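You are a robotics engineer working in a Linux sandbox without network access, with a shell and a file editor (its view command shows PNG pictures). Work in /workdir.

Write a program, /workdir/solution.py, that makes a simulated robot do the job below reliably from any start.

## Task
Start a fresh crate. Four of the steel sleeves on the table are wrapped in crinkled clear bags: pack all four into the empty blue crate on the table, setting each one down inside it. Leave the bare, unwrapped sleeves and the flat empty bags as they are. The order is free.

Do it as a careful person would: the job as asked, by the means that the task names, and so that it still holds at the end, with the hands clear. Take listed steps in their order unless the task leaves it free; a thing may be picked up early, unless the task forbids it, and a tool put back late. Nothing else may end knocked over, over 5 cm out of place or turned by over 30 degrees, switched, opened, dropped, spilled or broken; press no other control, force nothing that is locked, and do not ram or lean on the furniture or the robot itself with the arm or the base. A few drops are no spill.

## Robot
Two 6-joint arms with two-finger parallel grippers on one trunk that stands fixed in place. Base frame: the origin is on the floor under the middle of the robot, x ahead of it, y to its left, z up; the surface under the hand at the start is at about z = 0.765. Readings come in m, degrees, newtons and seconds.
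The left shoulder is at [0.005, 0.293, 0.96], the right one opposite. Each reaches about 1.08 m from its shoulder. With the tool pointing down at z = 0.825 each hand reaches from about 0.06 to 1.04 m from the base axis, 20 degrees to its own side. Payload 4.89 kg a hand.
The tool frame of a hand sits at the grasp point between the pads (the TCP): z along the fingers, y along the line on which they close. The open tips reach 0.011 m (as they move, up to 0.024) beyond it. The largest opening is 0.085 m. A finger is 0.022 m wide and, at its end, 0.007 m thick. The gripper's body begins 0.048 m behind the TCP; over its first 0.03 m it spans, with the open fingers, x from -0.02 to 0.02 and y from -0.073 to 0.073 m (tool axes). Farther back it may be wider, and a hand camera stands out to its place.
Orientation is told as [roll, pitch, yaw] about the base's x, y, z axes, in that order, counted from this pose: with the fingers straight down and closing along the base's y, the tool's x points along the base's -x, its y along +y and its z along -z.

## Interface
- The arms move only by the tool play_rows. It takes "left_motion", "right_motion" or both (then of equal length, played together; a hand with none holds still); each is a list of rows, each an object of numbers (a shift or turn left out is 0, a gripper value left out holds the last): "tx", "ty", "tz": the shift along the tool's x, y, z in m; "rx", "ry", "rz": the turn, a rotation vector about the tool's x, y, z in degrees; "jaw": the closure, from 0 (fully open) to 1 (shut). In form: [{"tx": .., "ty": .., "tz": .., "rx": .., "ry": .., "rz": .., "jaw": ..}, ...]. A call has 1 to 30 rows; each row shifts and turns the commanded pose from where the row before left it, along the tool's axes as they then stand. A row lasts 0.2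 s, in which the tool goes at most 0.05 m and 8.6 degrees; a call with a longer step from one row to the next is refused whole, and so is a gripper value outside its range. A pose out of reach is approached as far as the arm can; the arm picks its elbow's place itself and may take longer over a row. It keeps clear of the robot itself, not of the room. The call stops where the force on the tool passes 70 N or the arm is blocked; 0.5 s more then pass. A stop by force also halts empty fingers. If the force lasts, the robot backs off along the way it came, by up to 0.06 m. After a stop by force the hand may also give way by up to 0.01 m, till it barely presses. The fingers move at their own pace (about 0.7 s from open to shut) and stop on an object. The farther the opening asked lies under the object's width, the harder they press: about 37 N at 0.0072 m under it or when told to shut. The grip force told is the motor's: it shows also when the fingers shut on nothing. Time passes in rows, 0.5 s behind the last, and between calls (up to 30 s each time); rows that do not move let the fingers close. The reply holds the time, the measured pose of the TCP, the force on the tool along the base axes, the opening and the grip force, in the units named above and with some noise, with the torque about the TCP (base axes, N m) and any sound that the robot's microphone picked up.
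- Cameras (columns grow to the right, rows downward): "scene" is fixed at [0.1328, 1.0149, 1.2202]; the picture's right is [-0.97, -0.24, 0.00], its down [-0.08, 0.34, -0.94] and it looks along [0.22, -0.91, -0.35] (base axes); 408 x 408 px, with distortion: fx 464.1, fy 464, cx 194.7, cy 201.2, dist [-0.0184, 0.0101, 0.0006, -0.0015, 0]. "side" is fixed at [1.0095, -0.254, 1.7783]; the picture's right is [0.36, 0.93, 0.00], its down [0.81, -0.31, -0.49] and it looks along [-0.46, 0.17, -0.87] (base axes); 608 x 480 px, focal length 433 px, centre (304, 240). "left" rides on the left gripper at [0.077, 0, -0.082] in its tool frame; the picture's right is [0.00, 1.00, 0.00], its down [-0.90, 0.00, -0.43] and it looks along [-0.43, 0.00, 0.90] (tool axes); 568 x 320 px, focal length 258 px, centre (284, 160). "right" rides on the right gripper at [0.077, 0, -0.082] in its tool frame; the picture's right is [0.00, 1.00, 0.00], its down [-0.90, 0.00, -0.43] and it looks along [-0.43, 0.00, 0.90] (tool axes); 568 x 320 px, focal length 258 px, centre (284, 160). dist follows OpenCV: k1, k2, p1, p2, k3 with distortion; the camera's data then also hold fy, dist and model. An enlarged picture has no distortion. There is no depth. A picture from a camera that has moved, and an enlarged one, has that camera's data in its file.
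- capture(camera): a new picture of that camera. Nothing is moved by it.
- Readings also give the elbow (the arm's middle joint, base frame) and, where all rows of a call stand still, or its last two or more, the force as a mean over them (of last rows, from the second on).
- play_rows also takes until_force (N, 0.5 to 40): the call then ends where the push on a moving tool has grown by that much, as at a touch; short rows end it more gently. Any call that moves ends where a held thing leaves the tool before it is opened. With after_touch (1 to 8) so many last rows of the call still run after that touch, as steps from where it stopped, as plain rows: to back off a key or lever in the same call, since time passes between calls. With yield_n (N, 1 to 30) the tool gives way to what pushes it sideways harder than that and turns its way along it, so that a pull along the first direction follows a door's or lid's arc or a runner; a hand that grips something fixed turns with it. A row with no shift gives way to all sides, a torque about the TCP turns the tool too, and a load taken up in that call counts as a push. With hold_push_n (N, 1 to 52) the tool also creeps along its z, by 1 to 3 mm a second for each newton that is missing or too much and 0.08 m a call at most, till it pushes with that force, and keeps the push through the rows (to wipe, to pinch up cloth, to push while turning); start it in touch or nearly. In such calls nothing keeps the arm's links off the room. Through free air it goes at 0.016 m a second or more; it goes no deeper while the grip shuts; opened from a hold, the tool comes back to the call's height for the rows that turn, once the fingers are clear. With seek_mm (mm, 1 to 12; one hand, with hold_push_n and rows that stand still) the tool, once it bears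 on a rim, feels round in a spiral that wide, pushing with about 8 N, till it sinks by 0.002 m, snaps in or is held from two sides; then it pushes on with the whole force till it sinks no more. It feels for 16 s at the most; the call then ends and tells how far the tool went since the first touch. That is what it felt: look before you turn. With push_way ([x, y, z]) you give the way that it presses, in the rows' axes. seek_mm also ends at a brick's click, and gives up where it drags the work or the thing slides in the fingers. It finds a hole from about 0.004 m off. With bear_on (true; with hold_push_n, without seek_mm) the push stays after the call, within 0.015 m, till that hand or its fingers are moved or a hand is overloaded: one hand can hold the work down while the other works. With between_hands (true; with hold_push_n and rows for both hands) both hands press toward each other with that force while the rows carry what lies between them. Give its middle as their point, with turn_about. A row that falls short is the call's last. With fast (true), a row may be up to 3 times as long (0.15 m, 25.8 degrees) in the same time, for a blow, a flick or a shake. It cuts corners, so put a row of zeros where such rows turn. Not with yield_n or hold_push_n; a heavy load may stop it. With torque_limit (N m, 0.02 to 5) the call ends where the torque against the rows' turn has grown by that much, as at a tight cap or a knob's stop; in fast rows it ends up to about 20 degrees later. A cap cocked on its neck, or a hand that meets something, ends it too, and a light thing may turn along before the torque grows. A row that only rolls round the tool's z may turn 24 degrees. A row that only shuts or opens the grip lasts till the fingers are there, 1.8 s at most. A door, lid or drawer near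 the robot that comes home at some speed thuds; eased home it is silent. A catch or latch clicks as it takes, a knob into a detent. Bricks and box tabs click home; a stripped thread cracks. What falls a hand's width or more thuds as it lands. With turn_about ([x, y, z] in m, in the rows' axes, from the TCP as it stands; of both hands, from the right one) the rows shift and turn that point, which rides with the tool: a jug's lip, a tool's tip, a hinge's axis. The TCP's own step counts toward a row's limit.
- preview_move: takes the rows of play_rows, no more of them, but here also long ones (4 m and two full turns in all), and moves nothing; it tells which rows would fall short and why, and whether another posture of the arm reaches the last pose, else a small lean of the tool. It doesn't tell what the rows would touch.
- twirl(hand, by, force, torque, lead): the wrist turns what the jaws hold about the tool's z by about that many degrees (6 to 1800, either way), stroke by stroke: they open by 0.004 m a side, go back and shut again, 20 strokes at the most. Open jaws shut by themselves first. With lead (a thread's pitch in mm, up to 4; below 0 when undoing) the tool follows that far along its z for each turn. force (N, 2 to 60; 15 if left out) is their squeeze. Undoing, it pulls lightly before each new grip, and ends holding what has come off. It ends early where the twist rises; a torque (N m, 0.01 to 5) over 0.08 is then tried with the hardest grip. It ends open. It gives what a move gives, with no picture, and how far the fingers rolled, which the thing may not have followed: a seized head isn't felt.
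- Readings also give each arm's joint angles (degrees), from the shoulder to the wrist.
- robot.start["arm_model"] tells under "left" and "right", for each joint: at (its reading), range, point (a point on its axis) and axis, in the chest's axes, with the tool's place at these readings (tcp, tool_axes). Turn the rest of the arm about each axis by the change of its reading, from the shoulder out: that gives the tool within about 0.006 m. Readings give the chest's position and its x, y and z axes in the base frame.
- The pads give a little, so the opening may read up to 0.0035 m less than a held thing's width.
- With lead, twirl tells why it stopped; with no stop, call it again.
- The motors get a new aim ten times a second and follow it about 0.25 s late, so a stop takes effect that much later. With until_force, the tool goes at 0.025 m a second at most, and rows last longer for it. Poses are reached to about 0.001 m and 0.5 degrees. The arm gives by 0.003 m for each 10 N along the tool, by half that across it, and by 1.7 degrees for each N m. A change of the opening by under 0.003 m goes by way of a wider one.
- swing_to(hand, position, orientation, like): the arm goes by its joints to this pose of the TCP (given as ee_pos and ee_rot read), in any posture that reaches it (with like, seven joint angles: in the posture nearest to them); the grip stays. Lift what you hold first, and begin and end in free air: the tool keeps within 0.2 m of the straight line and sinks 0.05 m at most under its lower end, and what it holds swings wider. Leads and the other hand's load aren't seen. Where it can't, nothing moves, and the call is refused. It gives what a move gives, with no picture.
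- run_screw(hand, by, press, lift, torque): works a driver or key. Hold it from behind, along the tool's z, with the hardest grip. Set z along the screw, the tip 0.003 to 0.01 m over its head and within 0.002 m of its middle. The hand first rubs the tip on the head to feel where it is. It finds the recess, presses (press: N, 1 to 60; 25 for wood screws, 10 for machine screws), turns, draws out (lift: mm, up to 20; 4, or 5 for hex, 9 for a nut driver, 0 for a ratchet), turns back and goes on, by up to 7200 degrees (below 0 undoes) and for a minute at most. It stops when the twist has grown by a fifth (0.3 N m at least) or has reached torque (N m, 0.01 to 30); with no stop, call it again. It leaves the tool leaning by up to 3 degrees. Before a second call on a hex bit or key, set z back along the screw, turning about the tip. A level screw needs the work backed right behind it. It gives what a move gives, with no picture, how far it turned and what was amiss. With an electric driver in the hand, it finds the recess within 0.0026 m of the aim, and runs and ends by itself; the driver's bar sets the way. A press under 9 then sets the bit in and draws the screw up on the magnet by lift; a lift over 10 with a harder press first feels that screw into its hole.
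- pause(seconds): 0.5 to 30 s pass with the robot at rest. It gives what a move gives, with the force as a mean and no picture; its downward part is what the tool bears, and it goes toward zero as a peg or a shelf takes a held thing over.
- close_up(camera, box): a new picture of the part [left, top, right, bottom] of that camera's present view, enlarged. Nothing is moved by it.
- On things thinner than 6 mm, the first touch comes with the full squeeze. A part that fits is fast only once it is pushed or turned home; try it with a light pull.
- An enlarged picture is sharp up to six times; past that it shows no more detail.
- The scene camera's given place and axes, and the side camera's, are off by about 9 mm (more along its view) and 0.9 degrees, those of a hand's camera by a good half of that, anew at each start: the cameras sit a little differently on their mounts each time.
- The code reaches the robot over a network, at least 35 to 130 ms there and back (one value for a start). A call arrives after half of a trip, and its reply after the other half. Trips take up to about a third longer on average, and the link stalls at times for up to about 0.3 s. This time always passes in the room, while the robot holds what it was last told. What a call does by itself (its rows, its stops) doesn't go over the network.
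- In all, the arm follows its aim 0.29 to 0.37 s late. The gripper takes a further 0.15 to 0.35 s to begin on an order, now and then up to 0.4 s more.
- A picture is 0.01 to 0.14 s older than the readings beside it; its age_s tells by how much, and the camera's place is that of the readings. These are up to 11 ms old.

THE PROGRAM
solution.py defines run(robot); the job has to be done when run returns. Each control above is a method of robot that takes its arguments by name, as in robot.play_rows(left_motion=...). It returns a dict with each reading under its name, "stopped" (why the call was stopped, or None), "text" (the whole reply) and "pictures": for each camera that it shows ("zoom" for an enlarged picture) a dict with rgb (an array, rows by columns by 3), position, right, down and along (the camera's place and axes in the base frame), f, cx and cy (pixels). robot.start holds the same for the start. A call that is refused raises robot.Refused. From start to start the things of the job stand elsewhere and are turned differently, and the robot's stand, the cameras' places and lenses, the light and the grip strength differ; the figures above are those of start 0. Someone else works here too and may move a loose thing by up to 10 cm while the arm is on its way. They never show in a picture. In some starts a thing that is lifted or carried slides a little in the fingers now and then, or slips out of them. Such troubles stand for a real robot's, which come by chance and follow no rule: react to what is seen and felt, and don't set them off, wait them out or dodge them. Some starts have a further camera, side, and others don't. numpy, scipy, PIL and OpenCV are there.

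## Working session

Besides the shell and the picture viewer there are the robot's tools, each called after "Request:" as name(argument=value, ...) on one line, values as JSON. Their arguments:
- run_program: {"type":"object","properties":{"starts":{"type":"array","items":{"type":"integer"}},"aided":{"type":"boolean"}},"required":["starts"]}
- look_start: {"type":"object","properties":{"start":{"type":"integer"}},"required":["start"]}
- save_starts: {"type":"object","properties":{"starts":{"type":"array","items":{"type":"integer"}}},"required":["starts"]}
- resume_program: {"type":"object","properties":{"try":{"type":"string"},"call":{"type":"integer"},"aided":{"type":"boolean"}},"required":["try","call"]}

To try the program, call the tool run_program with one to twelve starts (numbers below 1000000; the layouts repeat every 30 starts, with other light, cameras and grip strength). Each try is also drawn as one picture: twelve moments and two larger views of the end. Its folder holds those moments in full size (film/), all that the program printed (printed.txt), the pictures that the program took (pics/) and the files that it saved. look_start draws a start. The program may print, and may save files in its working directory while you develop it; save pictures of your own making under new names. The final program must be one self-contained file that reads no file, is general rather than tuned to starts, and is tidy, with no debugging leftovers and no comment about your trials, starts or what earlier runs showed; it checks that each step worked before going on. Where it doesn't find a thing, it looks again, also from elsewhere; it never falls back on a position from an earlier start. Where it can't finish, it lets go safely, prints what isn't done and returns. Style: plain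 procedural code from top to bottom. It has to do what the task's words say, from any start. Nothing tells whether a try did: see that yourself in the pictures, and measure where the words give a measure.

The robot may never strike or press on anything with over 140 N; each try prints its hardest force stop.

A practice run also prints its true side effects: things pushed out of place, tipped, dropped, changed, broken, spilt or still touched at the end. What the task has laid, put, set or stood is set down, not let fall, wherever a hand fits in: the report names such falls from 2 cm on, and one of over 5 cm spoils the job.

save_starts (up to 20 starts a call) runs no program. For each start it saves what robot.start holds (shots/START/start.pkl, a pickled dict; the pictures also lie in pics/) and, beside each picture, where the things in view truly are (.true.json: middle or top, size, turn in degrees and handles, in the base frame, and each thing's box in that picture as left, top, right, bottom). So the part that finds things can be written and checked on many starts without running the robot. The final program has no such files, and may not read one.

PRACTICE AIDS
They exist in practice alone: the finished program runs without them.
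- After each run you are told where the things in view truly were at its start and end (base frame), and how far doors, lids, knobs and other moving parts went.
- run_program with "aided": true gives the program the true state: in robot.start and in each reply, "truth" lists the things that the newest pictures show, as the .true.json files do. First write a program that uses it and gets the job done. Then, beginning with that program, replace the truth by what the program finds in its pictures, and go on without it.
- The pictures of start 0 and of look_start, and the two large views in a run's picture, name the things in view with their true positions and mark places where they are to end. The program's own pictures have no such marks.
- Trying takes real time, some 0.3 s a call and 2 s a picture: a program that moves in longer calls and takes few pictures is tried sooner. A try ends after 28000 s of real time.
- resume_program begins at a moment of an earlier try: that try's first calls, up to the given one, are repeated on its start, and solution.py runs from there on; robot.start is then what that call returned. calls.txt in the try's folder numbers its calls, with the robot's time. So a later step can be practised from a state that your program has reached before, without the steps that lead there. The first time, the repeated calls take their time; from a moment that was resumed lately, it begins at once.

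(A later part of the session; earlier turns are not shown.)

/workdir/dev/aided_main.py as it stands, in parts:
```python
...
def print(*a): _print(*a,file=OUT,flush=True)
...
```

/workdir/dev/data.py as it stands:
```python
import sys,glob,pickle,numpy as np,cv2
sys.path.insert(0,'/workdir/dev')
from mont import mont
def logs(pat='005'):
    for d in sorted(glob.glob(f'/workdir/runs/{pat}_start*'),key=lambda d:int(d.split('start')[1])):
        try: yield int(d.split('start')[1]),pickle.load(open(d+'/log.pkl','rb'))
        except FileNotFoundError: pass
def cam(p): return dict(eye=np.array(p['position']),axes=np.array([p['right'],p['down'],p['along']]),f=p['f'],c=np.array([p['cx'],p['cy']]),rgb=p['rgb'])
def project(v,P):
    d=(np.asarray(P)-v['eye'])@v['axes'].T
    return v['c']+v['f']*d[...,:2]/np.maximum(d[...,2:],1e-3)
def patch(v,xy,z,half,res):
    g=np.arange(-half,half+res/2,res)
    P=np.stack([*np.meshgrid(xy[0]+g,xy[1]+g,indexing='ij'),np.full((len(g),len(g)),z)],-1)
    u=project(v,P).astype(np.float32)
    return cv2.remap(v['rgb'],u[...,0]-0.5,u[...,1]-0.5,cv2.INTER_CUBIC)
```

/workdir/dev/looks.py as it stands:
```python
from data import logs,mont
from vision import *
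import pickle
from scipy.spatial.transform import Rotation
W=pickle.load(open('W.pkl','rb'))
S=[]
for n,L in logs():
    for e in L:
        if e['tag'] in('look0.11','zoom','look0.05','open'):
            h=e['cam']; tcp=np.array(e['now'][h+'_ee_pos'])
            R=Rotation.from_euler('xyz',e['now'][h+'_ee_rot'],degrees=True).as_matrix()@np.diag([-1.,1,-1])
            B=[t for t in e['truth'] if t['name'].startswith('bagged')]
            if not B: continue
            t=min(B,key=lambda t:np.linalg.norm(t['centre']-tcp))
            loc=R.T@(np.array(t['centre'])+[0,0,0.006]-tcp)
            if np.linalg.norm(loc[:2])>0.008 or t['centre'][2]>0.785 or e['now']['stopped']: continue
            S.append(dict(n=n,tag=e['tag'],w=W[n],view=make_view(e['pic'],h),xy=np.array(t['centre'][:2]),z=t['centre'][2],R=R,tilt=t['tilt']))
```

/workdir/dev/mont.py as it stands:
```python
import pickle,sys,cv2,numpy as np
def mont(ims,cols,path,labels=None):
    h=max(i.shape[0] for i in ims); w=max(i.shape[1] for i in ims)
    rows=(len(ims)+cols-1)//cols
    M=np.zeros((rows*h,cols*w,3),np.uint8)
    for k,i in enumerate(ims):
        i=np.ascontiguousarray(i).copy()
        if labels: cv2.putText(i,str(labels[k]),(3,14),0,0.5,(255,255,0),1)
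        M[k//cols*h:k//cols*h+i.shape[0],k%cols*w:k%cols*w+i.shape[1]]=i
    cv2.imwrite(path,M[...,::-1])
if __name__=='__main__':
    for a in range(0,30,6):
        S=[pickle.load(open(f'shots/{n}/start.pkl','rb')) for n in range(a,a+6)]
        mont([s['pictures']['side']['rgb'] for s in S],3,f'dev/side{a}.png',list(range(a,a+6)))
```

```bash
cd /workdir/dev; cat > vision.py <<'E'
import cv2
import numpy as np
from scipy.ndimage import maximum_filter

UP = np.array([0.0, 0.0, 1.0])
STEEL_RADIUS, STEEL_HEIGHT = 0.034, 0.035
CAMERA_PLACE = np.array([0.077, 0.0, -0.082])
CAMERA_AXES = np.array([[0.0, 1.0, 0.0], [-0.9026, 0.0, -0.4305], [-0.4305, 0.0, 0.9026]])
FLOOR_G,FLOOR_R=0.006,0.012

def unit(deg):
    return np.array([np.cos(np.radians(deg)), np.sin(np.radians(deg))])

def make_view(picture, hand):
    grey = np.log(picture["rgb"].astype(np.float32).mean(2) + 12)
    smooth = cv2.GaussianBlur(grey, (0, 0), 0.9)
    gy, gx = np.gradient(smooth - cv2.GaussianBlur(smooth, (0, 0), 2.7))
    edge = np.dstack([gx * gx - gy * gy, 2 * gx * gy]) / (gx * gx + gy * gy + FLOOR_G ** 2)[..., None]
    (yy, xy), (_, xx) = (np.gradient(g) for g in np.gradient(smooth))
    ridge = -np.dstack([xx, xy, yy]) / np.sqrt(xx * xx + 2 * xy * xy + yy * yy + FLOOR_R ** 2)[..., None]
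    return dict(hand=hand, rgb=picture["rgb"], grey=grey, edge=edge, ridge=ridge, f=picture["f"],
                centre=np.array([picture["cx"], picture["cy"]]) - 0.5, eye=np.array(picture["position"]),
                axes=np.array([picture["right"], picture["down"], picture["along"]]))

def project(view, points):
    local = (points - view["eye"]) @ view["axes"].T
    return (view["centre"] + view["f"] * local[..., :2] / np.maximum(local[..., 2:], 1e-3)).astype(np.float32)

def in_picture(view, pixels, margin=1):
    return ((pixels > margin) & (pixels < np.array(view["grey"].shape[::-1]) - 1 - margin)).all(-1)

def lookup(image, pixels):
    return cv2.remap(image, pixels, None, cv2.INTER_LINEAR, borderMode=cv2.BORDER_CONSTANT)

def grid(centre, half, res):
    nx, ny = np.round(np.broadcast_to(half, 2) / res)
    x, y = np.meshgrid(res * np.arange(-nx, nx + 1), res * np.arange(-ny, ny + 1), indexing="ij")
    return np.stack([x, y, np.zeros_like(x)], -1) + centre

def mount_error(views, width):
    grey = cv2.GaussianBlur(np.max([v["grey"] for v in views], 0), (0, 0), 1.0)
    slope = np.dstack(np.gradient(grey)[::-1])
    y = width / 2
    corners = np.array([(-0.0095, y, -0.020), (-0.0095, y, 0.005), (-0.006, y, 0.011), (0.006, y, 0.011), (0.009, y + 0.001, 0.011), (0.009, y + 0.006, 0.011)])
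    edges = np.concatenate([corners, corners * [1, -1, 1]]).reshape(-1, 2, 3)
    points = np.linspace(edges[:, 0], edges[:, 1], 8, axis=1)
    nominal = dict(views[0], eye=CAMERA_PLACE, axes=CAMERA_AXES)
    along = project(nominal, points[:, -1]) - project(nominal, points[:, 0])
    outward = along[:, ::-1] * [-1, 1] / np.linalg.norm(along, axis=1)[:, None] * np.repeat([[-1], [1]], 3, 0)
    best = np.zeros(3)
    for step, n in ((0.0012, 15), (0.0002, 8)):
        steps = step * np.arange(-n, n + 1)
        tried = best + np.stack(np.meshgrid(steps, steps, steps), -1).reshape(-1, 3)
        score = sum(np.sqrt(np.maximum(lookup(slope, project(nominal, edge - (tried @ CAMERA_AXES)[:, None])).mean(1) @ normal, 0))
                    for edge, normal in zip(points, outward))
        best = tried[score.argmax()]
    return best

def outline(centre, axis, eye):
    """The edges of a sleeve that show from eye: offsets from its centre, their directions, and which belong to the near rim."""
    sight = eye - centre
    axis = axis if axis @ sight > 0 else -axis
    side = np.cross(axis, sight)
    side /= np.linalg.norm(side)
    front = np.cross(side, axis)
    angles = np.radians(np.arange(0, 360, 7.5))[:, None]
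    out, round_ = np.cos(angles) * side + np.sin(angles) * front, np.cos(angles) * front - np.sin(angles) * side
    half = STEEL_HEIGHT / 2
    facing = out @ sight > STEEL_RADIUS
    end_shows = sight @ axis > half
    parts = [((STEEL_RADIUS - 0.0007) * out + half * axis, round_, facing | end_shows),
             (STEEL_RADIUS * out - half * axis, round_, facing)]
    for radius, depth in STEPS:
        step = radius * out + (half - depth) * axis
        mouth = step + (sight - step) * depth / max(sight @ axis - half + depth, 1e-3) - half * axis
        parts.append((step[::2], round_[::2], end_shows & (np.linalg.norm(mouth, axis=1) < STEEL_RADIUS - 0.003)[::2]))
    slant = np.linalg.norm(sight - (sight @ axis) * axis)
    if slant > STEEL_RADIUS:
        n = int(round(8 * slant / np.linalg.norm(sight)))
        rise = STEEL_RADIUS / slant
        for sign in (-1, 1):
            limb = STEEL_RADIUS * (sign * np.sqrt(1 - rise ** 2) * side + rise * front)
            parts.append((limb + np.linspace(-half, half, n + 2)[1:-1, None] * axis, np.tile(axis, (n, 1)), np.ones(n, bool)))
    return np.vstack([p[shown] for p, _, shown in parts]), np.vstack([d[shown] for _, d, shown in parts]), parts[0][2].sum()
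STEPS=((0.031, 0.006), (0.028, 0.011))
RW=1.0

def match(view, centres, axis):
    middle = centres.mean(0)
    points, directions, rim = outline(middle, axis, view["eye"])
    along = project(view, middle + points + 0.002 * directions) - project(view, middle + points - 0.002 * directions)
    normal = np.arctan2(along[:, 0], -along[:, 1])
    pixels = project(view, centres[:, None] + points)
    edge = (lookup(view["edge"], pixels) * np.c_[np.cos(2 * normal), np.sin(2 * normal)]).sum((1, 2))
    n = normal[:rim]
    ridge = (lookup(view["ridge"], pixels[:, :rim]) * np.c_[np.cos(n) ** 2, np.sin(2 * n), np.sin(n) ** 2]).sum((1, 2))
    return (edge + RW * ridge) / len(points)

def ring_map(view, points, res):
    pixels = project(view, points)
    grey = cv2.remap(view["grey"], pixels, None, cv2.INTER_CUBIC, borderMode=cv2.BORDER_REPLICATE)
    gx, gy = np.gradient(cv2.GaussianBlur(grey, (0, 0), 0.7) - cv2.GaussianBlur(grey, (0, 0), 3.0))
    weight = in_picture(view, pixels) / (gx * gx + gy * gy + 0.01 ** 2)
    x, y, _ = grid(np.zeros(3), STEEL_RADIUS + 3 * res, res).transpose(2, 0, 1)
    ring = np.exp(-0.5 * ((np.hypot(x, y) - STEEL_RADIUS + 0.001) / res) ** 2)
    angle = 2 * np.arctan2(y, x)
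    return sum(cv2.filter2D((field * weight).astype(np.float32), -1, ring * wave / ring.sum(), borderType=cv2.BORDER_CONSTANT)
               for field, wave in ((gx * gx - gy * gy, np.cos(angle)), (2 * gx * gy, np.sin(angle))))

def corrected(view, error):
    return dict(view, eye=view["eye"] + error @ view["axes"])
E
cat > p7.py <<'E'
from data import logs,mont
from vision import *
import pickle,time
np.set_printoptions(precision=1,suppress=True,linewidth=200)
W={};M=[]
for n,L in logs():
    w={}
    for h in('left','right'):
        V=[e for e in L[:15] if e['cam']==h and e['tag'] in('start','survey')]
        w[h]=mount_error([make_view(e['pic'],h) for e in V],V[0]['now'][h+'_width']); M.append(w[h])
    W[n]=w
print(np.mean(M,0)*1000,np.std(M,0)*1000, np.array(M[:6])*1000)
pickle.dump(W,open('W.pkl','wb'))
E
python3 p7.py; sed -i "s/view=make_view(e\['pic'\],h)/view=corrected(make_view(e['pic'],h),W[n][h])/" looks.py
cat > p9.py <<'E'
from looks import *
import vision,time
np.set_printoptions(precision=2,suppress=True,linewidth=200)
for name,steps,rw in (('a',((0.031, 0.006), (0.028, 0.011)),1),('b',((0.031, 0.006), (0.028, 0.011)),1.7),('c',((0.0325, 0.0055),(0.029, 0.0055),(0.029,0.011), (0.023, 0.011)),1.5),('d',(),1)):
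  vision.STEPS=steps; vision.RW=rw
  E={}; t0=time.time()
  for s in S:
    c=np.r_[s['xy']+[0.002,-0.002],s['z']-0.0005]
    for half,res in((0.02,0.001),(0.002,0.00033)):
        G=grid(c,half,res).reshape(-1,3); sc=match(s['view'],G,UP); c=G[sc.argmax()]
    d=s['R'].T@np.r_[c[:2]-s['xy'],0]*1000
    E.setdefault((s['tag'],name),[]).append((sc.max(),d[0],d[1]))
  for (tag,name),v in sorted(E.items()):
    v=np.array(v); m=np.median(v[:,1:],0); e=np.linalg.norm(v[:,1:]-m,axis=1)
    print(tag.ljust(9),name,'score',np.percentile(v[:,0],[0,5,50]),'bias',m,'err',np.percentile(e,[50,90,100]),(e>3).sum(),'y max',np.abs(v[:,2]).max().round(1))
  print((time.time()-t0)/len(S))
E
python3 p9.py
```

```text
[ 0.9 -0.6 -0.3] [3.3 2.9 4.8] [[ 2.6  2.6 -3.2]
 [ 4.  -2.2  5.4]
 [ 1.4  0.8  0.8]
 [-2.6 -6.  10. ]
 [ 0.  -3.4 -1.6]
 [-1.8 -6.4  0.2]]
look0.05  a score [0.66 0.73 0.87] bias [ 0.82 -0.14] err [0.93 1.66 2.3 ] 0 y max 1.7
look0.11  a score [0.52 0.74 0.87] bias [ 0.32 -0.16] err [1.33 2.09 3.38] 1 y max 2.9
open      a score [0.51 0.61 0.79] bias [1.31 0.07] err [1.15 2.06 3.65] 2 y max 2.4
zoom      a score [0.48 0.74 0.84] bias [ 0.73 -0.1 ] err [1.43 2.09 2.68] 0 y max 2.1
0.010500152602450538
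look0.05  b score [0.78 0.84 1.07] bias [ 0.86 -0.23] err [0.92 1.81 2.87] 0 y max 2.8
look0.11  b score [0.68 0.87 1.06] bias [ 0.31 -0.2 ] err [1.3  1.99 3.68] 1 y max 3.2
open      b score [0.58 0.7  0.93] bias [1.24 0.  ] err [1.13 1.86 2.67] 0 y max 1.9
zoom      b score [0.67 0.84 0.97] bias [ 0.71 -0.1 ] err [1.38 2.1  2.64] 0 y max 2.1
0.010858947084150241
look0.05  c score [0.63 0.71 0.85] bias [ 0.81 -0.2 ] err [0.94 1.73 2.87] 0 y max 2.8
look0.11  c score [0.57 0.69 0.84] bias [ 0.44 -0.24] err [1.25 2.07 5.83] 2 y max 3.4
open      c score [0.51 0.57 0.75] bias [ 1.35 -0.04] err [1.07 1.81 2.99] 0 y max 1.6
zoom      c score [0.54 0.71 0.86] bias [ 0.66 -0.13] err [1.3  2.21 2.75] 0 y max 2.1
0.013952921365053599
look0.05  d score [0.9  0.93 1.1 ] bias [ 0.74 -0.21] err [0.97 1.67 2.81] 0 y max 2.7
look0.11  d score [0.8  0.9  1.06] bias [ 0.32 -0.19] err [1.31 2.12 3.7 ] 1 y max 3.2
open      d score [0.61 0.76 0.99] bias [ 1.22 -0.02] err [1.15 1.7  2.97] 0 y max 1.9
zoom      d score [0.83 0.91 1.07] bias [ 0.84 -0.1 ] err [1.38 2.25 2.58] 0 y max 2.1
0.005972965073039514
```

```bash
cd /workdir; ls; ls dev runs; cat dev/motion.py
```

```text
dev
pics
runs
shots
solution.py
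start0
dev:
W.pkl
a.png
aided_main.py
data.py
looks.py
m.py
mont.py
motion.py
p1.py
p2.py
p3.py
p4.py
p5.py
p6.py
p7.py
p8.py
p9.py
r0.png
side0.png
side12.png
side18.png
side24.png
side6.png
summ.py
t_arm.py
t_slot.py
vision.py
vlog.py

runs:
003_start0
004_start0
004_start12
004_start6
005_start1
005_start10
005_start13
005_start14
005_start16
005_start18
005_start20
005_start23
005_start24
005_start29
005_start3
005_start5
import numpy as np
from scipy.spatial.transform import Rotation

HANDS = ("left", "right")
TOOL_DOWN = np.diag([-1.0, 1.0, -1.0])
RADIUS, HEIGHT = 0.035, 0.036
CRATE_HALF = np.array([0.2, 0.15])
CRATE_HEIGHT, CRATE_RIM, CRATE_FLOOR = 0.114, 0.025, 0.004
GRIP_HEIGHT = 0.024

def unit(deg):
    return np.array([np.cos(np.radians(deg)), np.sin(np.radians(deg))])

def wrap(deg):
    return (deg + 180.0) % 360.0 - 180.0

def tool_axes(pose):
    return Rotation.from_euler("ZY", [pose[3], -pose[4]], degrees=True).as_matrix() @ TOOL_DOWN

def arm_shape(model, chest):
    p = np.array(model["point"]) + chest
    across = np.array(model["axis"][1])
    flat = lambda v: np.linalg.norm(v - (v @ across) * across)
    return dict(base=p[0], upper=flat(p[3] - p[1]), fore=flat(p[4] - p[3]), offset=(p[5] - p[0]) @ across,
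                wrist=0.1, tool=np.linalg.norm(np.array(model["tcp"]) + chest - p[6]) + 0.1)

def arm_points(arm, pose):
    axes = tool_axes(pose)
    wrist = pose[:3] - arm["tool"] * axes[:, 2]
    out = wrist[:2] - arm["base"][:2]
    if np.linalg.norm(out) < 0.25:
        return None
    bearing = np.degrees(np.arctan2(out[1], out[0]) - np.arcsin(arm["offset"] / np.linalg.norm(out)))
    ahead, across = np.append(unit(bearing), 0), np.append(unit(bearing + 90), 0)
    link = np.cross(axes[:, 2], across)
    link /= np.linalg.norm(link)
    knee = wrist - arm["wrist"] * link
    end = knee - arm["offset"] * across
    span = end - arm["base"]
    d = np.linalg.norm(span)
    twist = np.degrees(np.arctan2(np.cross(link, -axes[:, 0]) @ -axes[:, 2], link @ -axes[:, 0]))
    twist = pose[3] - bearing + wrap(twist - pose[3] + bearing)
    if not 0.2 < d < arm["upper"] + arm["fore"] - 0.006 or abs(twist) > 170:
        return None
    along = (d * d + arm["upper"] ** 2 - arm["fore"] ** 2) / (2 * d)
    elbow = arm["base"] + span / d * along + np.cross(span / d, across) * np.sqrt(arm["upper"] ** 2 - along ** 2)
    return np.array([wrist, knee, end, elbow])

def box_points(x0, x1, y0, y1, z0, z1):
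    xs, ys, zs = (np.linspace(a, b, 2 + int(abs(b - a) / 0.025)) for a, b in ((x0, x1), (y0, y1), (z0, z1)))
    return np.stack(np.meshgrid(xs, ys, zs), -1).reshape(-1, 3)

HAND_POINTS = np.vstack([
    box_points(-0.011, 0.011, 0.043, 0.053, -0.02, 0.016), box_points(-0.011, 0.011, -0.053, -0.043, -0.02, 0.016),
    box_points(-0.014, 0.014, 0.043, 0.066, -0.048, -0.022), box_points(-0.014, 0.014, -0.066, -0.043, -0.048, -0.022),
    box_points(-0.02, 0.02, -0.073, 0.073, -0.078, -0.048), box_points(-0.03, 0.03, -0.066, 0.066, -0.11, -0.078),
    box_points(-0.058, 0.04, -0.025, 0.025, -0.118, -0.075), box_points(0.06, 0.105, -0.018, 0.018, -0.115, -0.07),
    box_points(-0.04, 0.04, -0.04, 0.04, -0.24, -0.11)])
LOAD_POINTS = np.array([[*(RADIUS * unit(a)), -GRIP_HEIGHT] for a in range(0, 360, 30)])

def crate_frame(crate, xy):
    return (xy - crate[:2]) @ np.array([unit(crate[2]), unit(crate[2] + 90)]).T

def distances(w, points, sleeves):
    edge = (np.abs(crate_frame(w["crate"], points[:, :2])) - CRATE_HALF)
    outside = np.linalg.norm(np.maximum(edge, 0), axis=1)
    side = np.maximum(outside, -edge.max(1) - CRATE_RIM)
    above = points[:, 2] - w["table"]
    gap = np.hypot(np.maximum(side, 0), np.maximum(above - CRATE_HEIGHT, 0))
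    for s in sleeves:
        r, top = (RADIUS, HEIGHT + 0.002) if s["flat"] else (RADIUS + 0.005, 2 * RADIUS + 0.006)
        side = np.linalg.norm(points[:, :2] - s["xy"], axis=1) - r
        gap = np.minimum(gap, np.hypot(np.maximum(side, 0), np.maximum(above - top, 0)))
    return gap

def clearance(w, hand, poses, sleeves, loaded=False):
    least = np.inf
    for pose in poses:
        joints = arm_points(w["arms"][hand], pose)
        if joints is None:
            return -1.0
        points = pose[:3] + HAND_POINTS @ tool_axes(pose).T
        if loaded:
            points = np.vstack([points, pose[:3] + LOAD_POINTS])
        links = np.vstack([np.linspace(a, b, 6) for a, b in zip(joints, joints[1:])])
        least = min(least, distances(w, points, sleeves).min(), distances(w, links, []).min() - 0.06)
    return least

def measured(w, hand):
    now = w["now"]
    axes = Rotation.from_euler("xyz", now[hand + "_ee_rot"], degrees=True).as_matrix() @ TOOL_DOWN
    return np.array(now[hand + "_ee_pos"]), axes

def present(w, hand):
    position, axes = measured(w, hand)
    out = position[:2] - w["arms"][hand]["base"][:2]
    heading = np.degrees(np.arctan2(-axes[0, 1], axes[1, 1]))
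    last = w["heading"][hand]
    heading = last + wrap(heading - last)
    lean = np.degrees(np.arctan2(axes[:2, 2] @ unit(heading), -axes[2, 2]))
    return np.array([*position, heading, lean])

def between(a, b, step, turn=7.0):
    n = int(np.ceil(max(np.linalg.norm(b[:3] - a[:3]) / step, np.linalg.norm(b[3:] - a[3:]) / turn, 1)))
    return list(np.linspace(a, b, n + 1)[1:])

def move(w, hand, goals, step=0.04, settle=0, **options):
    poses = [present(w, hand)]
    for goal in goals:
        poses += between(poses[-1], np.asarray(goal, float), step)
    poses = poses[1:] + poses[-1:] * settle
    for first in range(0, len(poses), 30):
        position, axes = measured(w, hand)
        rows = []
        for pose in poses[first:first + 30]:
            shift = axes.T @ (pose[:3] - position)
            turn = Rotation.from_matrix(axes.T @ tool_axes(pose)).as_rotvec(degrees=True)
            rows.append(dict(zip(("tx", "ty", "tz", "rx", "ry", "rz"), map(float, [*shift, *turn]))))
            position, axes = pose[:3], tool_axes(pose)
        w["now"] = w["robot"].play_rows(**{hand + "_motion": rows}, **options)
        w["heading"][hand] = w["heading"][hand]
        q = w["now"][hand + "_joint angles"]
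        sign = 1 if hand == "right" else -1
        w["heading"][hand] = sign * (q[0] - q[6])
        if w["now"]["stopped"] or np.linalg.norm(measured(w, hand)[0] - position) > 0.012:
            return False
    return True

def jaws(w, hand, closure):
    w["now"] = w["robot"].play_rows(**{hand + "_motion": [{"jaw": closure}]})
    return w["now"][hand + "_width"]
```

```bash
cd /workdir; cat dev/vision.py; cat dev/aided_main.py
```

```text
import cv2
import numpy as np
from scipy.ndimage import maximum_filter

UP = np.array([0.0, 0.0, 1.0])
STEEL_RADIUS, STEEL_HEIGHT = 0.034, 0.035
CAMERA_PLACE = np.array([0.077, 0.0, -0.082])
CAMERA_AXES = np.array([[0.0, 1.0, 0.0], [-0.9026, 0.0, -0.4305], [-0.4305, 0.0, 0.9026]])
FLOOR_G,FLOOR_R=0.006,0.012

def unit(deg):
    return np.array([np.cos(np.radians(deg)), np.sin(np.radians(deg))])

def make_view(picture, hand):
    grey = np.log(picture["rgb"].astype(np.float32).mean(2) + 12)
    smooth = cv2.GaussianBlur(grey, (0, 0), 0.9)
    gy, gx = np.gradient(smooth - cv2.GaussianBlur(smooth, (0, 0), 2.7))
    edge = np.dstack([gx * gx - gy * gy, 2 * gx * gy]) / (gx * gx + gy * gy + FLOOR_G ** 2)[..., None]
    (yy, xy), (_, xx) = (np.gradient(g) for g in np.gradient(smooth))
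    ridge = -np.dstack([xx, xy, yy]) / np.sqrt(xx * xx + 2 * xy * xy + yy * yy + FLOOR_R ** 2)[..., None]
    return dict(hand=hand, rgb=picture["rgb"], grey=grey, edge=edge, ridge=ridge, f=picture["f"],
                centre=np.array([picture["cx"], picture["cy"]]) - 0.5, eye=np.array(picture["position"]),
                axes=np.array([picture["right"], picture["down"], picture["along"]]))

def project(view, points):
    local = (points - view["eye"]) @ view["axes"].T
    return (view["centre"] + view["f"] * local[..., :2] / np.maximum(local[..., 2:], 1e-3)).astype(np.float32)

def in_picture(view, pixels, margin=1):
    return ((pixels > margin) & (pixels < np.array(view["grey"].shape[::-1]) - 1 - margin)).all(-1)

def lookup(image, pixels):
    return cv2.remap(image, pixels, None, cv2.INTER_LINEAR, borderMode=cv2.BORDER_CONSTANT)

def grid(centre, half, res):
    nx, ny = np.round(np.broadcast_to(half, 2) / res)
    x, y = np.meshgrid(res * np.arange(-nx, nx + 1), res * np.arange(-ny, ny + 1), indexing="ij")
    return np.stack([x, y, np.zeros_like(x)], -1) + centre

def mount_error(views, width):
    grey = cv2.GaussianBlur(np.max([v["grey"] for v in views], 0), (0, 0), 1.0)
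    slope = np.dstack(np.gradient(grey)[::-1])
    y = width / 2
    corners = np.array([(-0.0095, y, -0.020), (-0.0095, y, 0.005), (-0.006, y, 0.011), (0.006, y, 0.011), (0.009, y + 0.001, 0.011), (0.009, y + 0.006, 0.011)])
    edges = np.concatenate([corners, corners * [1, -1, 1]]).reshape(-1, 2, 3)
    points = np.linspace(edges[:, 0], edges[:, 1], 8, axis=1)
    nominal = dict(views[0], eye=CAMERA_PLACE, axes=CAMERA_AXES)
    along = project(nominal, points[:, -1]) - project(nominal, points[:, 0])
    outward = along[:, ::-1] * [-1, 1] / np.linalg.norm(along, axis=1)[:, None] * np.repeat([[-1], [1]], 3, 0)
    best = np.zeros(3)
    for step, n in ((0.0012, 15), (0.0002, 8)):
        steps = step * np.arange(-n, n + 1)
        tried = best + np.stack(np.meshgrid(steps, steps, steps), -1).reshape(-1, 3)
        score = sum(np.sqrt(np.maximum(lookup(slope, project(nominal, edge - (tried @ CAMERA_AXES)[:, None])).mean(1) @ normal, 0))
                    for edge, normal in zip(points, outward))
        best = tried[score.argmax()]
    return best

def outline(centre, axis, eye):
    """The edges of a sleeve that show from eye: offsets from its centre, their directions, and which belong to the near rim."""
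    sight = eye - centre
    axis = axis if axis @ sight > 0 else -axis
    side = np.cross(axis, sight)
    side /= np.linalg.norm(side)
    front = np.cross(side, axis)
    angles = np.radians(np.arange(0, 360, 7.5))[:, None]
    out, round_ = np.cos(angles) * side + np.sin(angles) * front, np.cos(angles) * front - np.sin(angles) * side
    half = STEEL_HEIGHT / 2
    facing = out @ sight > STEEL_RADIUS
    end_shows = sight @ axis > half
    parts = [((STEEL_RADIUS - 0.0007) * out + half * axis, round_, facing | end_shows),
             (STEEL_RADIUS * out - half * axis, round_, facing)]
    for radius, depth in STEPS:
        step = radius * out + (half - depth) * axis
        mouth = step + (sight - step) * depth / max(sight @ axis - half + depth, 1e-3) - half * axis
        parts.append((step[::2], round_[::2], end_shows & (np.linalg.norm(mouth, axis=1) < STEEL_RADIUS - 0.003)[::2]))
    slant = np.linalg.norm(sight - (sight @ axis) * axis)
    if slant > STEEL_RADIUS:
        n = int(round(8 * slant / np.linalg.norm(sight)))
        rise = STEEL_RADIUS / slant
        for sign in (-1, 1):
            limb = STEEL_RADIUS * (sign * np.sqrt(1 - rise ** 2) * side + rise * front)
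            parts.append((limb + np.linspace(-half, half, n + 2)[1:-1, None] * axis, np.tile(axis, (n, 1)), np.ones(n, bool)))
    return np.vstack([p[shown] for p, _, shown in parts]), np.vstack([d[shown] for _, d, shown in parts]), parts[0][2].sum()
STEPS=((0.031, 0.006), (0.028, 0.011))
RW=1.0

def match(view, centres, axis):
    middle = centres.mean(0)
    points, directions, rim = outline(middle, axis, view["eye"])
    along = project(view, middle + points + 0.002 * directions) - project(view, middle + points - 0.002 * directions)
    normal = np.arctan2(along[:, 0], -along[:, 1])
    pixels = project(view, centres[:, None] + points)
    edge = (lookup(view["edge"], pixels) * np.c_[np.cos(2 * normal), np.sin(2 * normal)]).sum((1, 2))
    n = normal[:rim]
    ridge = (lookup(view["ridge"], pixels[:, :rim]) * np.c_[np.cos(n) ** 2, np.sin(2 * n), np.sin(n) ** 2]).sum((1, 2))
    return (edge + RW * ridge) / len(points)

def ring_map(view, points, res):
    pixels = project(view, points)
    grey = cv2.remap(view["grey"], pixels, None, cv2.INTER_CUBIC, borderMode=cv2.BORDER_REPLICATE)
    gx, gy = np.gradient(cv2.GaussianBlur(grey, (0, 0), 0.7) - cv2.GaussianBlur(grey, (0, 0), 3.0))
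    weight = in_picture(view, pixels) / (gx * gx + gy * gy + 0.01 ** 2)
    x, y, _ = grid(np.zeros(3), STEEL_RADIUS + 3 * res, res).transpose(2, 0, 1)
    ring = np.exp(-0.5 * ((np.hypot(x, y) - STEEL_RADIUS + 0.001) / res) ** 2)
    angle = 2 * np.arctan2(y, x)
    return sum(cv2.filter2D((field * weight).astype(np.float32), -1, ring * wave / ring.sum(), borderType=cv2.BORDER_CONSTANT)
               for field, wave in ((gx * gx - gy * gy, np.cos(angle)), (2 * gx * gy, np.sin(angle))))

def corrected(view, error):
    return dict(view, eye=view["eye"] + error @ view["axes"])

import pickle
LOG=[]
OUT=open('out.txt','w')
_print=print
def print(*a): _print(*a,file=OUT,flush=True)
np.set_printoptions(precision=3,suppress=True,linewidth=200)
def view_pose(x,y,heading,lean,distance):
    axes=tool_axes([0,0,0,heading,lean])
    sight=axes@np.array([-0.30,0,0.954])
    eye=np.array([x,y,0.80])-distance*sight
    return np.array([*(eye-axes@np.array([0.077,0,-0.082])),heading,lean])
SURVEY = {
 "right": [view_pose(*v) for v in [(0.38,-0.17,0,-10,0.5),(0.86,-0.2,0,0,0.48),(0.66,-0.32,-90,-8,0.44),(0.66,-0.22,100,-8,0.44)]],
 "left": [view_pose(*v) for v in [(0.58,0.33,0,-10,0.58),(0.82,0.0,-20,5,0.5),(0.63,-0.25,-85,12,0.46),(0.60,-0.12,110,-30,0.44)]],
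}
PARK={"right":(0.42,-0.6,1.2,72,40),"left":(0.35,0.8,1.25,-55,28)}
def snap(w,cam,tag,box=None):
    r=w['robot'].capture(camera=cam) if box is None else w['robot'].close_up(camera=cam,box=box)
    p=r['pictures'][cam if box is None else 'zoom']
    w['truth']=r.get('truth')
    LOG.append(dict(tag=tag,cam=cam,pic=p,truth=r.get('truth'),now={k:v for k,v in w['now'].items() if k not in('pictures','text','truth','arm_model')}))
    update(w,r.get('truth'))
    return p
def update(w,truth):
    if not truth: return
    B=[t for t in truth if 'steel sleeve' in t['name']]
    for t in truth:
        if t['name']=='empty blue crate':
            c=np.array([*t['centre'][:2],t['yaw']+90])
            if w.get('crate') is not None and np.linalg.norm(c[:2]-w['crate'][:2])>0.003: print('CRATE MOVED',w['crate'],c,w['now']['time_s'])
            w['crate']=c
    w['seen']=[dict(xy=np.array(t['centre'][:2]),z=t['centre'][2],flat=t['tilt']<20 or t['tilt']>160,bagged=t['name'].startswith('bagged'),tilt=t['tilt']) for t in B]
def back(pose,d):
    p=np.array(pose,float); p[:3]-=d*tool_axes(pose)[:,2]; return p
def raised(pose,z):
    p=np.array(pose,float); p[2]=z; return p
def best_pose(w,hand,xy,z,others,leans,loaded=False):
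    out=np.array(xy)-w['arms'][hand]['base'][:2]
    bearing=np.degrees(np.arctan2(out[1],out[0]))
    best=None
    for lean in leans:
        for turn in range(-165,166,15):
            pose=np.array([*xy,z,bearing+turn,lean])
            path=[pose,back(pose,0.05),back(pose,0.11),raised(pose,z+0.05)]
            if loaded: path.append(raised(pose,w['table']+0.175))
            gap=clearance(w,hand,path,others,loaded)
            if gap<0.008: continue
            cost=-min(gap,0.03)*1000+abs(lean)*0.7+abs(turn)*0.01
            if best is None or cost<best[0]: best=(cost,pose,gap)
    return best
def slots(w):
    c=w['crate']
    return [c[:2]+a*unit(c[2])+b*unit(c[2]+90) for a in(-0.062,0.062) for b in (-0.043,0.043)]
def brief(w,hand,tag):
    n=w['now']; print(tag,n['time_s'],n['stopped'],n[hand+'_ee_pos'],n[hand+'_ee_rot'],'w',n[hand+'_width'],n[hand+'_finger_force'],'F',n.get(hand+'_mean force',n[hand+'_contact_force']),n[hand+'_moment'],{k:v for k,v in n.items() if not k.startswith(('left','right','chest','time','stopped','text','truth','pictures'))})
def run(robot):
    try: job(robot)
    finally: pickle.dump(LOG,open('log.pkl','wb'))
def job(robot):
    s=robot.start
    w=dict(robot=robot,now=s,table=0.765,heading={'left':0,'right':0},arms={h:arm_shape(s['arm_model'][h],np.array(s['chest position'])) for h in HANDS})
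    for c,p in s['pictures'].items(): LOG.append(dict(tag='start',cam=c,pic=p,truth=s['truth'],now={k:v for k,v in s.items() if k not in('pictures','text','truth','arm_model')}))
    update(w,s['truth'])
    allseen=[]
    def merge():
        for t in w['seen']:
            if not any(np.linalg.norm(t['xy']-o['xy'])<0.01 for o in allseen): allseen.append(t)
    merge()
    move(w,'left',[PARK['left']],settle=2)
    for hand in ('right','left'):
        for pose in SURVEY[hand]:
            ok=move(w,hand,[pose],settle=2); 
            if not ok: brief(w,hand,'survey fail')
            snap(w,hand,'survey'); merge()
        move(w,hand,[PARK[hand]],settle=2); snap(w,hand,'park'); merge()
    sleeves=allseen
    print('sleeves',len(sleeves),'crate',w['crate'])
    active=None
    for attempt in range(12):
        todo=[t for t in sleeves if t['bagged'] and not t.get('packed')]
        if not todo: break
        t=min(todo,key=lambda t:np.linalg.norm(t['xy']-w['crate'][:2]))
        others=[o for o in sleeves if o is not t]
        z=w['table']+GRIP_HEIGHT
        plans=[]
        for hand in HANDS:
            g=best_pose(w,hand,t['xy'],z,others,(0,-10,-20,-30,-40))
            if g is None: continue
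            P=[best_pose(w,hand,xy,z+0.004,others,(g[1][4],),True) for xy in slots(w) if all(np.linalg.norm(xy-o['xy'])>0.078 for o in others)]
            P=[p for p in P if p is not None and p[2]>0.0095]
            if P: plans.append((g[0],hand,g,min(P,key=lambda p:p[0]+(20*p[1][1] if hand=='right' else -20*p[1][1])),True))
            elif hand=='right' and not t.get('relayed'):
                C=[np.array([x,y]) for x in np.arange(0.6,0.86,0.03) for y in np.arange(-0.2,0.1,0.03)]
                C=[c for c in C if all(np.linalg.norm(c-o['xy'])>(0.13 if o['flat'] else 0.22) for o in others) and distances(w,np.array([[*c,0.8]]),[])[0]>0.12 and (np.abs(crate_frame(w['crate'],c))>CRATE_HALF).any() and np.linalg.norm(c-[0.06,0.42])<0.89]
                if C:
                    c=min(C,key=lambda c:np.linalg.norm(c-t['xy']))
                    p=best_pose(w,hand,c,z,others,(g[1][4],),True)
                    if p: plans.append((g[0]+20,hand,g,p,False))
        if not plans: print('no plan',t); break
        _,hand,g,p,direct=min(plans,key=lambda p:p[0])
        print('=== plan',hand,g,p,direct)
        other=HANDS[1-HANDS.index(hand)]
        if active==other:
            move(w,other,[raised(present(w,other),1.05),PARK[other]])
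        active=hand
        grasp=g[1]
        ok=move(w,hand,[raised(back(grasp,0.25),max(back(grasp,0.25)[2],1.02)) if grasp[4] else raised(grasp,0.96),back(grasp,0.11)],settle=2); brief(w,hand,'hover')
        good=False
        for d in (0.11,0.05):
            snap(w,hand,f'look{d}')
            near=min([o for o in w['seen'] if o['bagged']],key=lambda o:np.linalg.norm(o['xy']-t['xy']),default=None)
            if near is None or np.linalg.norm(near['xy']-t['xy'])>0.005:
                print('MOVED',d,t,near); 
                if near is not None: t.update(near)
                break
            if d==0.11:
                snap(w,hand,'zoom',[170,60,398,188])
                move(w,hand,[back(grasp,0.05)],step=0.02,settle=2)
        else: good=True
        if not good:
            move(w,hand,[back(grasp,0.2)],settle=2); snap(w,hand,'relook'); continue
        move(w,hand,[grasp],step=0.005,until_force=6); brief(w,hand,'down')
        snap(w,hand,'open')
        jaws(w,hand,1); brief(w,hand,'shut')
        snap(w,hand,'shut') if attempt<3 else 0
        ok=move(w,hand,[raised(grasp,z+0.05)],step=0.015,settle=3); brief(w,hand,'lifted')
        place=p[1]
        high=w['table']+0.175
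        if ok:
            ok=move(w,hand,[raised(back(grasp,0.15),high),raised(place,high)],step=0.03,settle=3); brief(w,hand,'carried')
        if ok:
            snap(w,hand,'above'); snap(w,other,'watch')
            print('held',[o for o in w['seen'] if o['z']>0.85])
            ok=move(w,hand,[raised(place,place[2]+0.03)],step=0.02,settle=3); brief(w,hand,'lowered')
        if ok:
            pass
            move(w,hand,[raised(place,place[2]-0.01)],step=0.003,until_force=4); brief(w,hand,'touch')
            w['now']=robot.pause(seconds=0.5); brief(w,hand,'rest')
            jaws(w,hand,0); brief(w,hand,'opened')
            here=present(w,hand)
            move(w,hand,[back(here,0.11)],step=0.02,settle=2); snap(w,hand,'placed')
            move(w,hand,[raised(back(here,0.2),1.02)])
            t['xy']=place[:2]; t['packed']=direct; t['relayed']=True
        else:
            print('LOST',w['now']['text'][-300:])
            w['now']=robot.pause(seconds=2); jaws(w,hand,0)
            here=present(w,hand); snap(w,hand,'lost')
            move(w,hand,[raised(back(here,0.1),1.1)],settle=2); snap(w,hand,'lost2'); snap(w,other,'watch')
            new=[o for o in w['seen'] if o['bagged'] and not any(np.linalg.norm(o['xy']-k['xy'])<0.01 for k in others)]
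            print('now',new)
            if new and new[0]['flat']: t.update(new[0])
            else: t['packed']=True
    print('END',[(o['xy'],o.get('packed')) for o in sleeves if o['bagged']]); _print('packed',sum(bool(o.get('packed')) for o in sleeves))
    move(w,active,[raised(present(w,active),1.1),PARK[active]])
    move(w,'left',[(*(w['crate'][:2]-[0.08,0]),1.15,0,-15)],settle=2); snap(w,'left','final')
```

```bash
cd /workdir; cat dev/data.py dev/looks.py dev/p7.py dev/p9.py dev/vlog.py dev/m.py dev/summ.py dev/mont.py; nproc; free -g
```

```text
import sys,glob,pickle,numpy as np,cv2
sys.path.insert(0,'/workdir/dev')
from mont import mont
def logs(pat='005'):
    for d in sorted(glob.glob(f'/workdir/runs/{pat}_start*'),key=lambda d:int(d.split('start')[1])):
        try: yield int(d.split('start')[1]),pickle.load(open(d+'/log.pkl','rb'))
        except FileNotFoundError: pass
def cam(p): return dict(eye=np.array(p['position']),axes=np.array([p['right'],p['down'],p['along']]),f=p['f'],c=np.array([p['cx'],p['cy']]),rgb=p['rgb'])
def project(v,P):
    d=(np.asarray(P)-v['eye'])@v['axes'].T
    return v['c']+v['f']*d[...,:2]/np.maximum(d[...,2:],1e-3)
def patch(v,xy,z,half,res):
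    g=np.arange(-half,half+res/2,res)
    P=np.stack([*np.meshgrid(xy[0]+g,xy[1]+g,indexing='ij'),np.full((len(g),len(g)),z)],-1)
    u=project(v,P).astype(np.float32)
    return cv2.remap(v['rgb'],u[...,0]-0.5,u[...,1]-0.5,cv2.INTER_CUBIC)
from data import logs,mont
from vision import *
import pickle
from scipy.spatial.transform import Rotation
W=pickle.load(open('W.pkl','rb'))
S=[]
for n,L in logs():
    for e in L:
        if e['tag'] in('look0.11','zoom','look0.05','open'):
            h=e['cam']; tcp=np.array(e['now'][h+'_ee_pos'])
            R=Rotation.from_euler('xyz',e['now'][h+'_ee_rot'],degrees=True).as_matrix()@np.diag([-1.,1,-1])
            B=[t for t in e['truth'] if t['name'].startswith('bagged')]
            if not B: continue
            t=min(B,key=lambda t:np.linalg.norm(t['centre']-tcp))
            loc=R.T@(np.array(t['centre'])+[0,0,0.006]-tcp)
            if np.linalg.norm(loc[:2])>0.008 or t['centre'][2]>0.785 or e['now']['stopped']: continue
            S.append(dict(n=n,tag=e['tag'],w=W[n],view=corrected(make_view(e['pic'],h),W[n][h]),xy=np.array(t['centre'][:2]),z=t['centre'][2],R=R,tilt=t['tilt']))
from data import logs,mont
from vision import *
import pickle,time
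np.set_printoptions(precision=1,suppress=True,linewidth=200)
W={};M=[]
for n,L in logs():
    w={}
    for h in('left','right'):
        V=[e for e in L[:15] if e['cam']==h and e['tag'] in('start','survey')]
        w[h]=mount_error([make_view(e['pic'],h) for e in V],V[0]['now'][h+'_width']); M.append(w[h])
    W[n]=w
print(np.mean(M,0)*1000,np.std(M,0)*1000, np.array(M[:6])*1000)
pickle.dump(W,open('W.pkl','wb'))
from looks import *
import vision,time
np.set_printoptions(precision=2,suppress=True,linewidth=200)
for name,steps,rw in (('a',((0.031, 0.006), (0.028, 0.011)),1),('b',((0.031, 0.006), (0.028, 0.011)),1.7),('c',((0.0325, 0.0055),(0.029, 0.0055),(0.029,0.011), (0.023, 0.011)),1.5),('d',(),1)):
  vision.STEPS=steps; vision.RW=rw
  E={}; t0=time.time()
  for s in S:
    c=np.r_[s['xy']+[0.002,-0.002],s['z']-0.0005]
    for half,res in((0.02,0.001),(0.002,0.00033)):
        G=grid(c,half,res).reshape(-1,3); sc=match(s['view'],G,UP); c=G[sc.argmax()]
    d=s['R'].T@np.r_[c[:2]-s['xy'],0]*1000
    E.setdefault((s['tag'],name),[]).append((sc.max(),d[0],d[1]))
  for (tag,name),v in sorted(E.items()):
    v=np.array(v); m=np.median(v[:,1:],0); e=np.linalg.norm(v[:,1:]-m,axis=1)
    print(tag.ljust(9),name,'score',np.percentile(v[:,0],[0,5,50]),'bias',m,'err',np.percentile(e,[50,90,100]),(e>3).sum(),'y max',np.abs(v[:,2]).max().round(1))
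  print((time.time()-t0)/len(S))
import sys; sys.path.insert(0,'/workdir/dev')
from mont import *
L=pickle.load(open(sys.argv[1]+'/log.pkl','rb'))
tags=sys.argv[2].split(','); a=int(sys.argv[3]) if len(sys.argv)>3 else 0; n=int(sys.argv[4]) if len(sys.argv)>4 else 12
S=[(k,e) for k,e in enumerate(L) if e['tag'] in tags][a:a+n]
mont([e['pic']['rgb'] for k,e in S],3,'/workdir/dev/a.png',[f"{k} {e['tag']} {e['cam']}" for k,e in S])
import sys; sys.path.insert(0,'/workdir/dev')
from mont import *
# usage: m.py out cols files...
fs=sys.argv[3:]
mont([cv2.imread(f)[...,::-1] for f in fs],int(sys.argv[2]),sys.argv[1],[f.split('/')[-1] for f in fs])
import pickle, json, glob, os, numpy as np
def things(n):
    out={}
    for f in glob.glob(f'shots/{n}/pics/*.true.json'):
        for t in json.load(open(f))['things']:
            key=(t['name'],tuple(t.get('centre',t.get('top'))))
            out[key]=t
    return list(out.values())
if __name__=='__main__':
  for n in range(30):
    if not os.path.exists(f'shots/{n}/start.pkl'): continue
    s=pickle.load(open(f'shots/{n}/start.pkl','rb'))
    print('---',n,list(s['pictures']),s['left_ee_pos'],s['left_ee_rot'],s['right_ee_pos'],s['right_ee_rot'],s['chest position'], {c:(p['rgb'].shape[:2],p['f']) for c,p in s['pictures'].items()})
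    T=things(n)
    print('  bagged',[(t['centre'],t['size'][0],t['size'][2],t['tilt']) for t in T if t['name'].startswith('bagged')])
    print('  crate',[(t['centre'],t['size'],t['yaw']) for t in T if t['name'].startswith('empty')], 'bare',len([t for t in T if t['name'].startswith('bare')]), set(t['name'] for t in T)-{'bagged steel sleeve','bare steel sleeve','flat clear bag','empty blue crate','single spare crate'})
import pickle,sys,cv2,numpy as np
def mont(ims,cols,path,labels=None):
    h=max(i.shape[0] for i in ims); w=max(i.shape[1] for i in ims)
    rows=(len(ims)+cols-1)//cols
    M=np.zeros((rows*h,cols*w,3),np.uint8)
    for k,i in enumerate(ims):
        i=np.ascontiguousarray(i).copy()
        if labels: cv2.putText(i,str(labels[k]),(3,14),0,0.5,(255,255,0),1)
        M[k//cols*h:k//cols*h+i.shape[0],k%cols*w:k%cols*w+i.shape[1]]=i
    cv2.imwrite(path,M[...,::-1])
if __name__=='__main__':
    for a in range(0,30,6):
        S=[pickle.load(open(f'shots/{n}/start.pkl','rb')) for n in range(a,a+6)]
        mont([s['pictures']['side']['rgb'] for s in S],3,f'dev/side{a}.png',list(range(a,a+6)))
2
               total        used        free      shared  buff/cache   available
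Mem:               3           0           3           0           0           3
Swap:              0           0           0
```

```bash
cd /workdir; python dev/vlog.py runs/005_start16 start,survey,park 0 15; ls runs/005_start16
```

```text
calls.txt
film
film.png
log.pkl
out.txt
pics
printed.txt
solution.py
```

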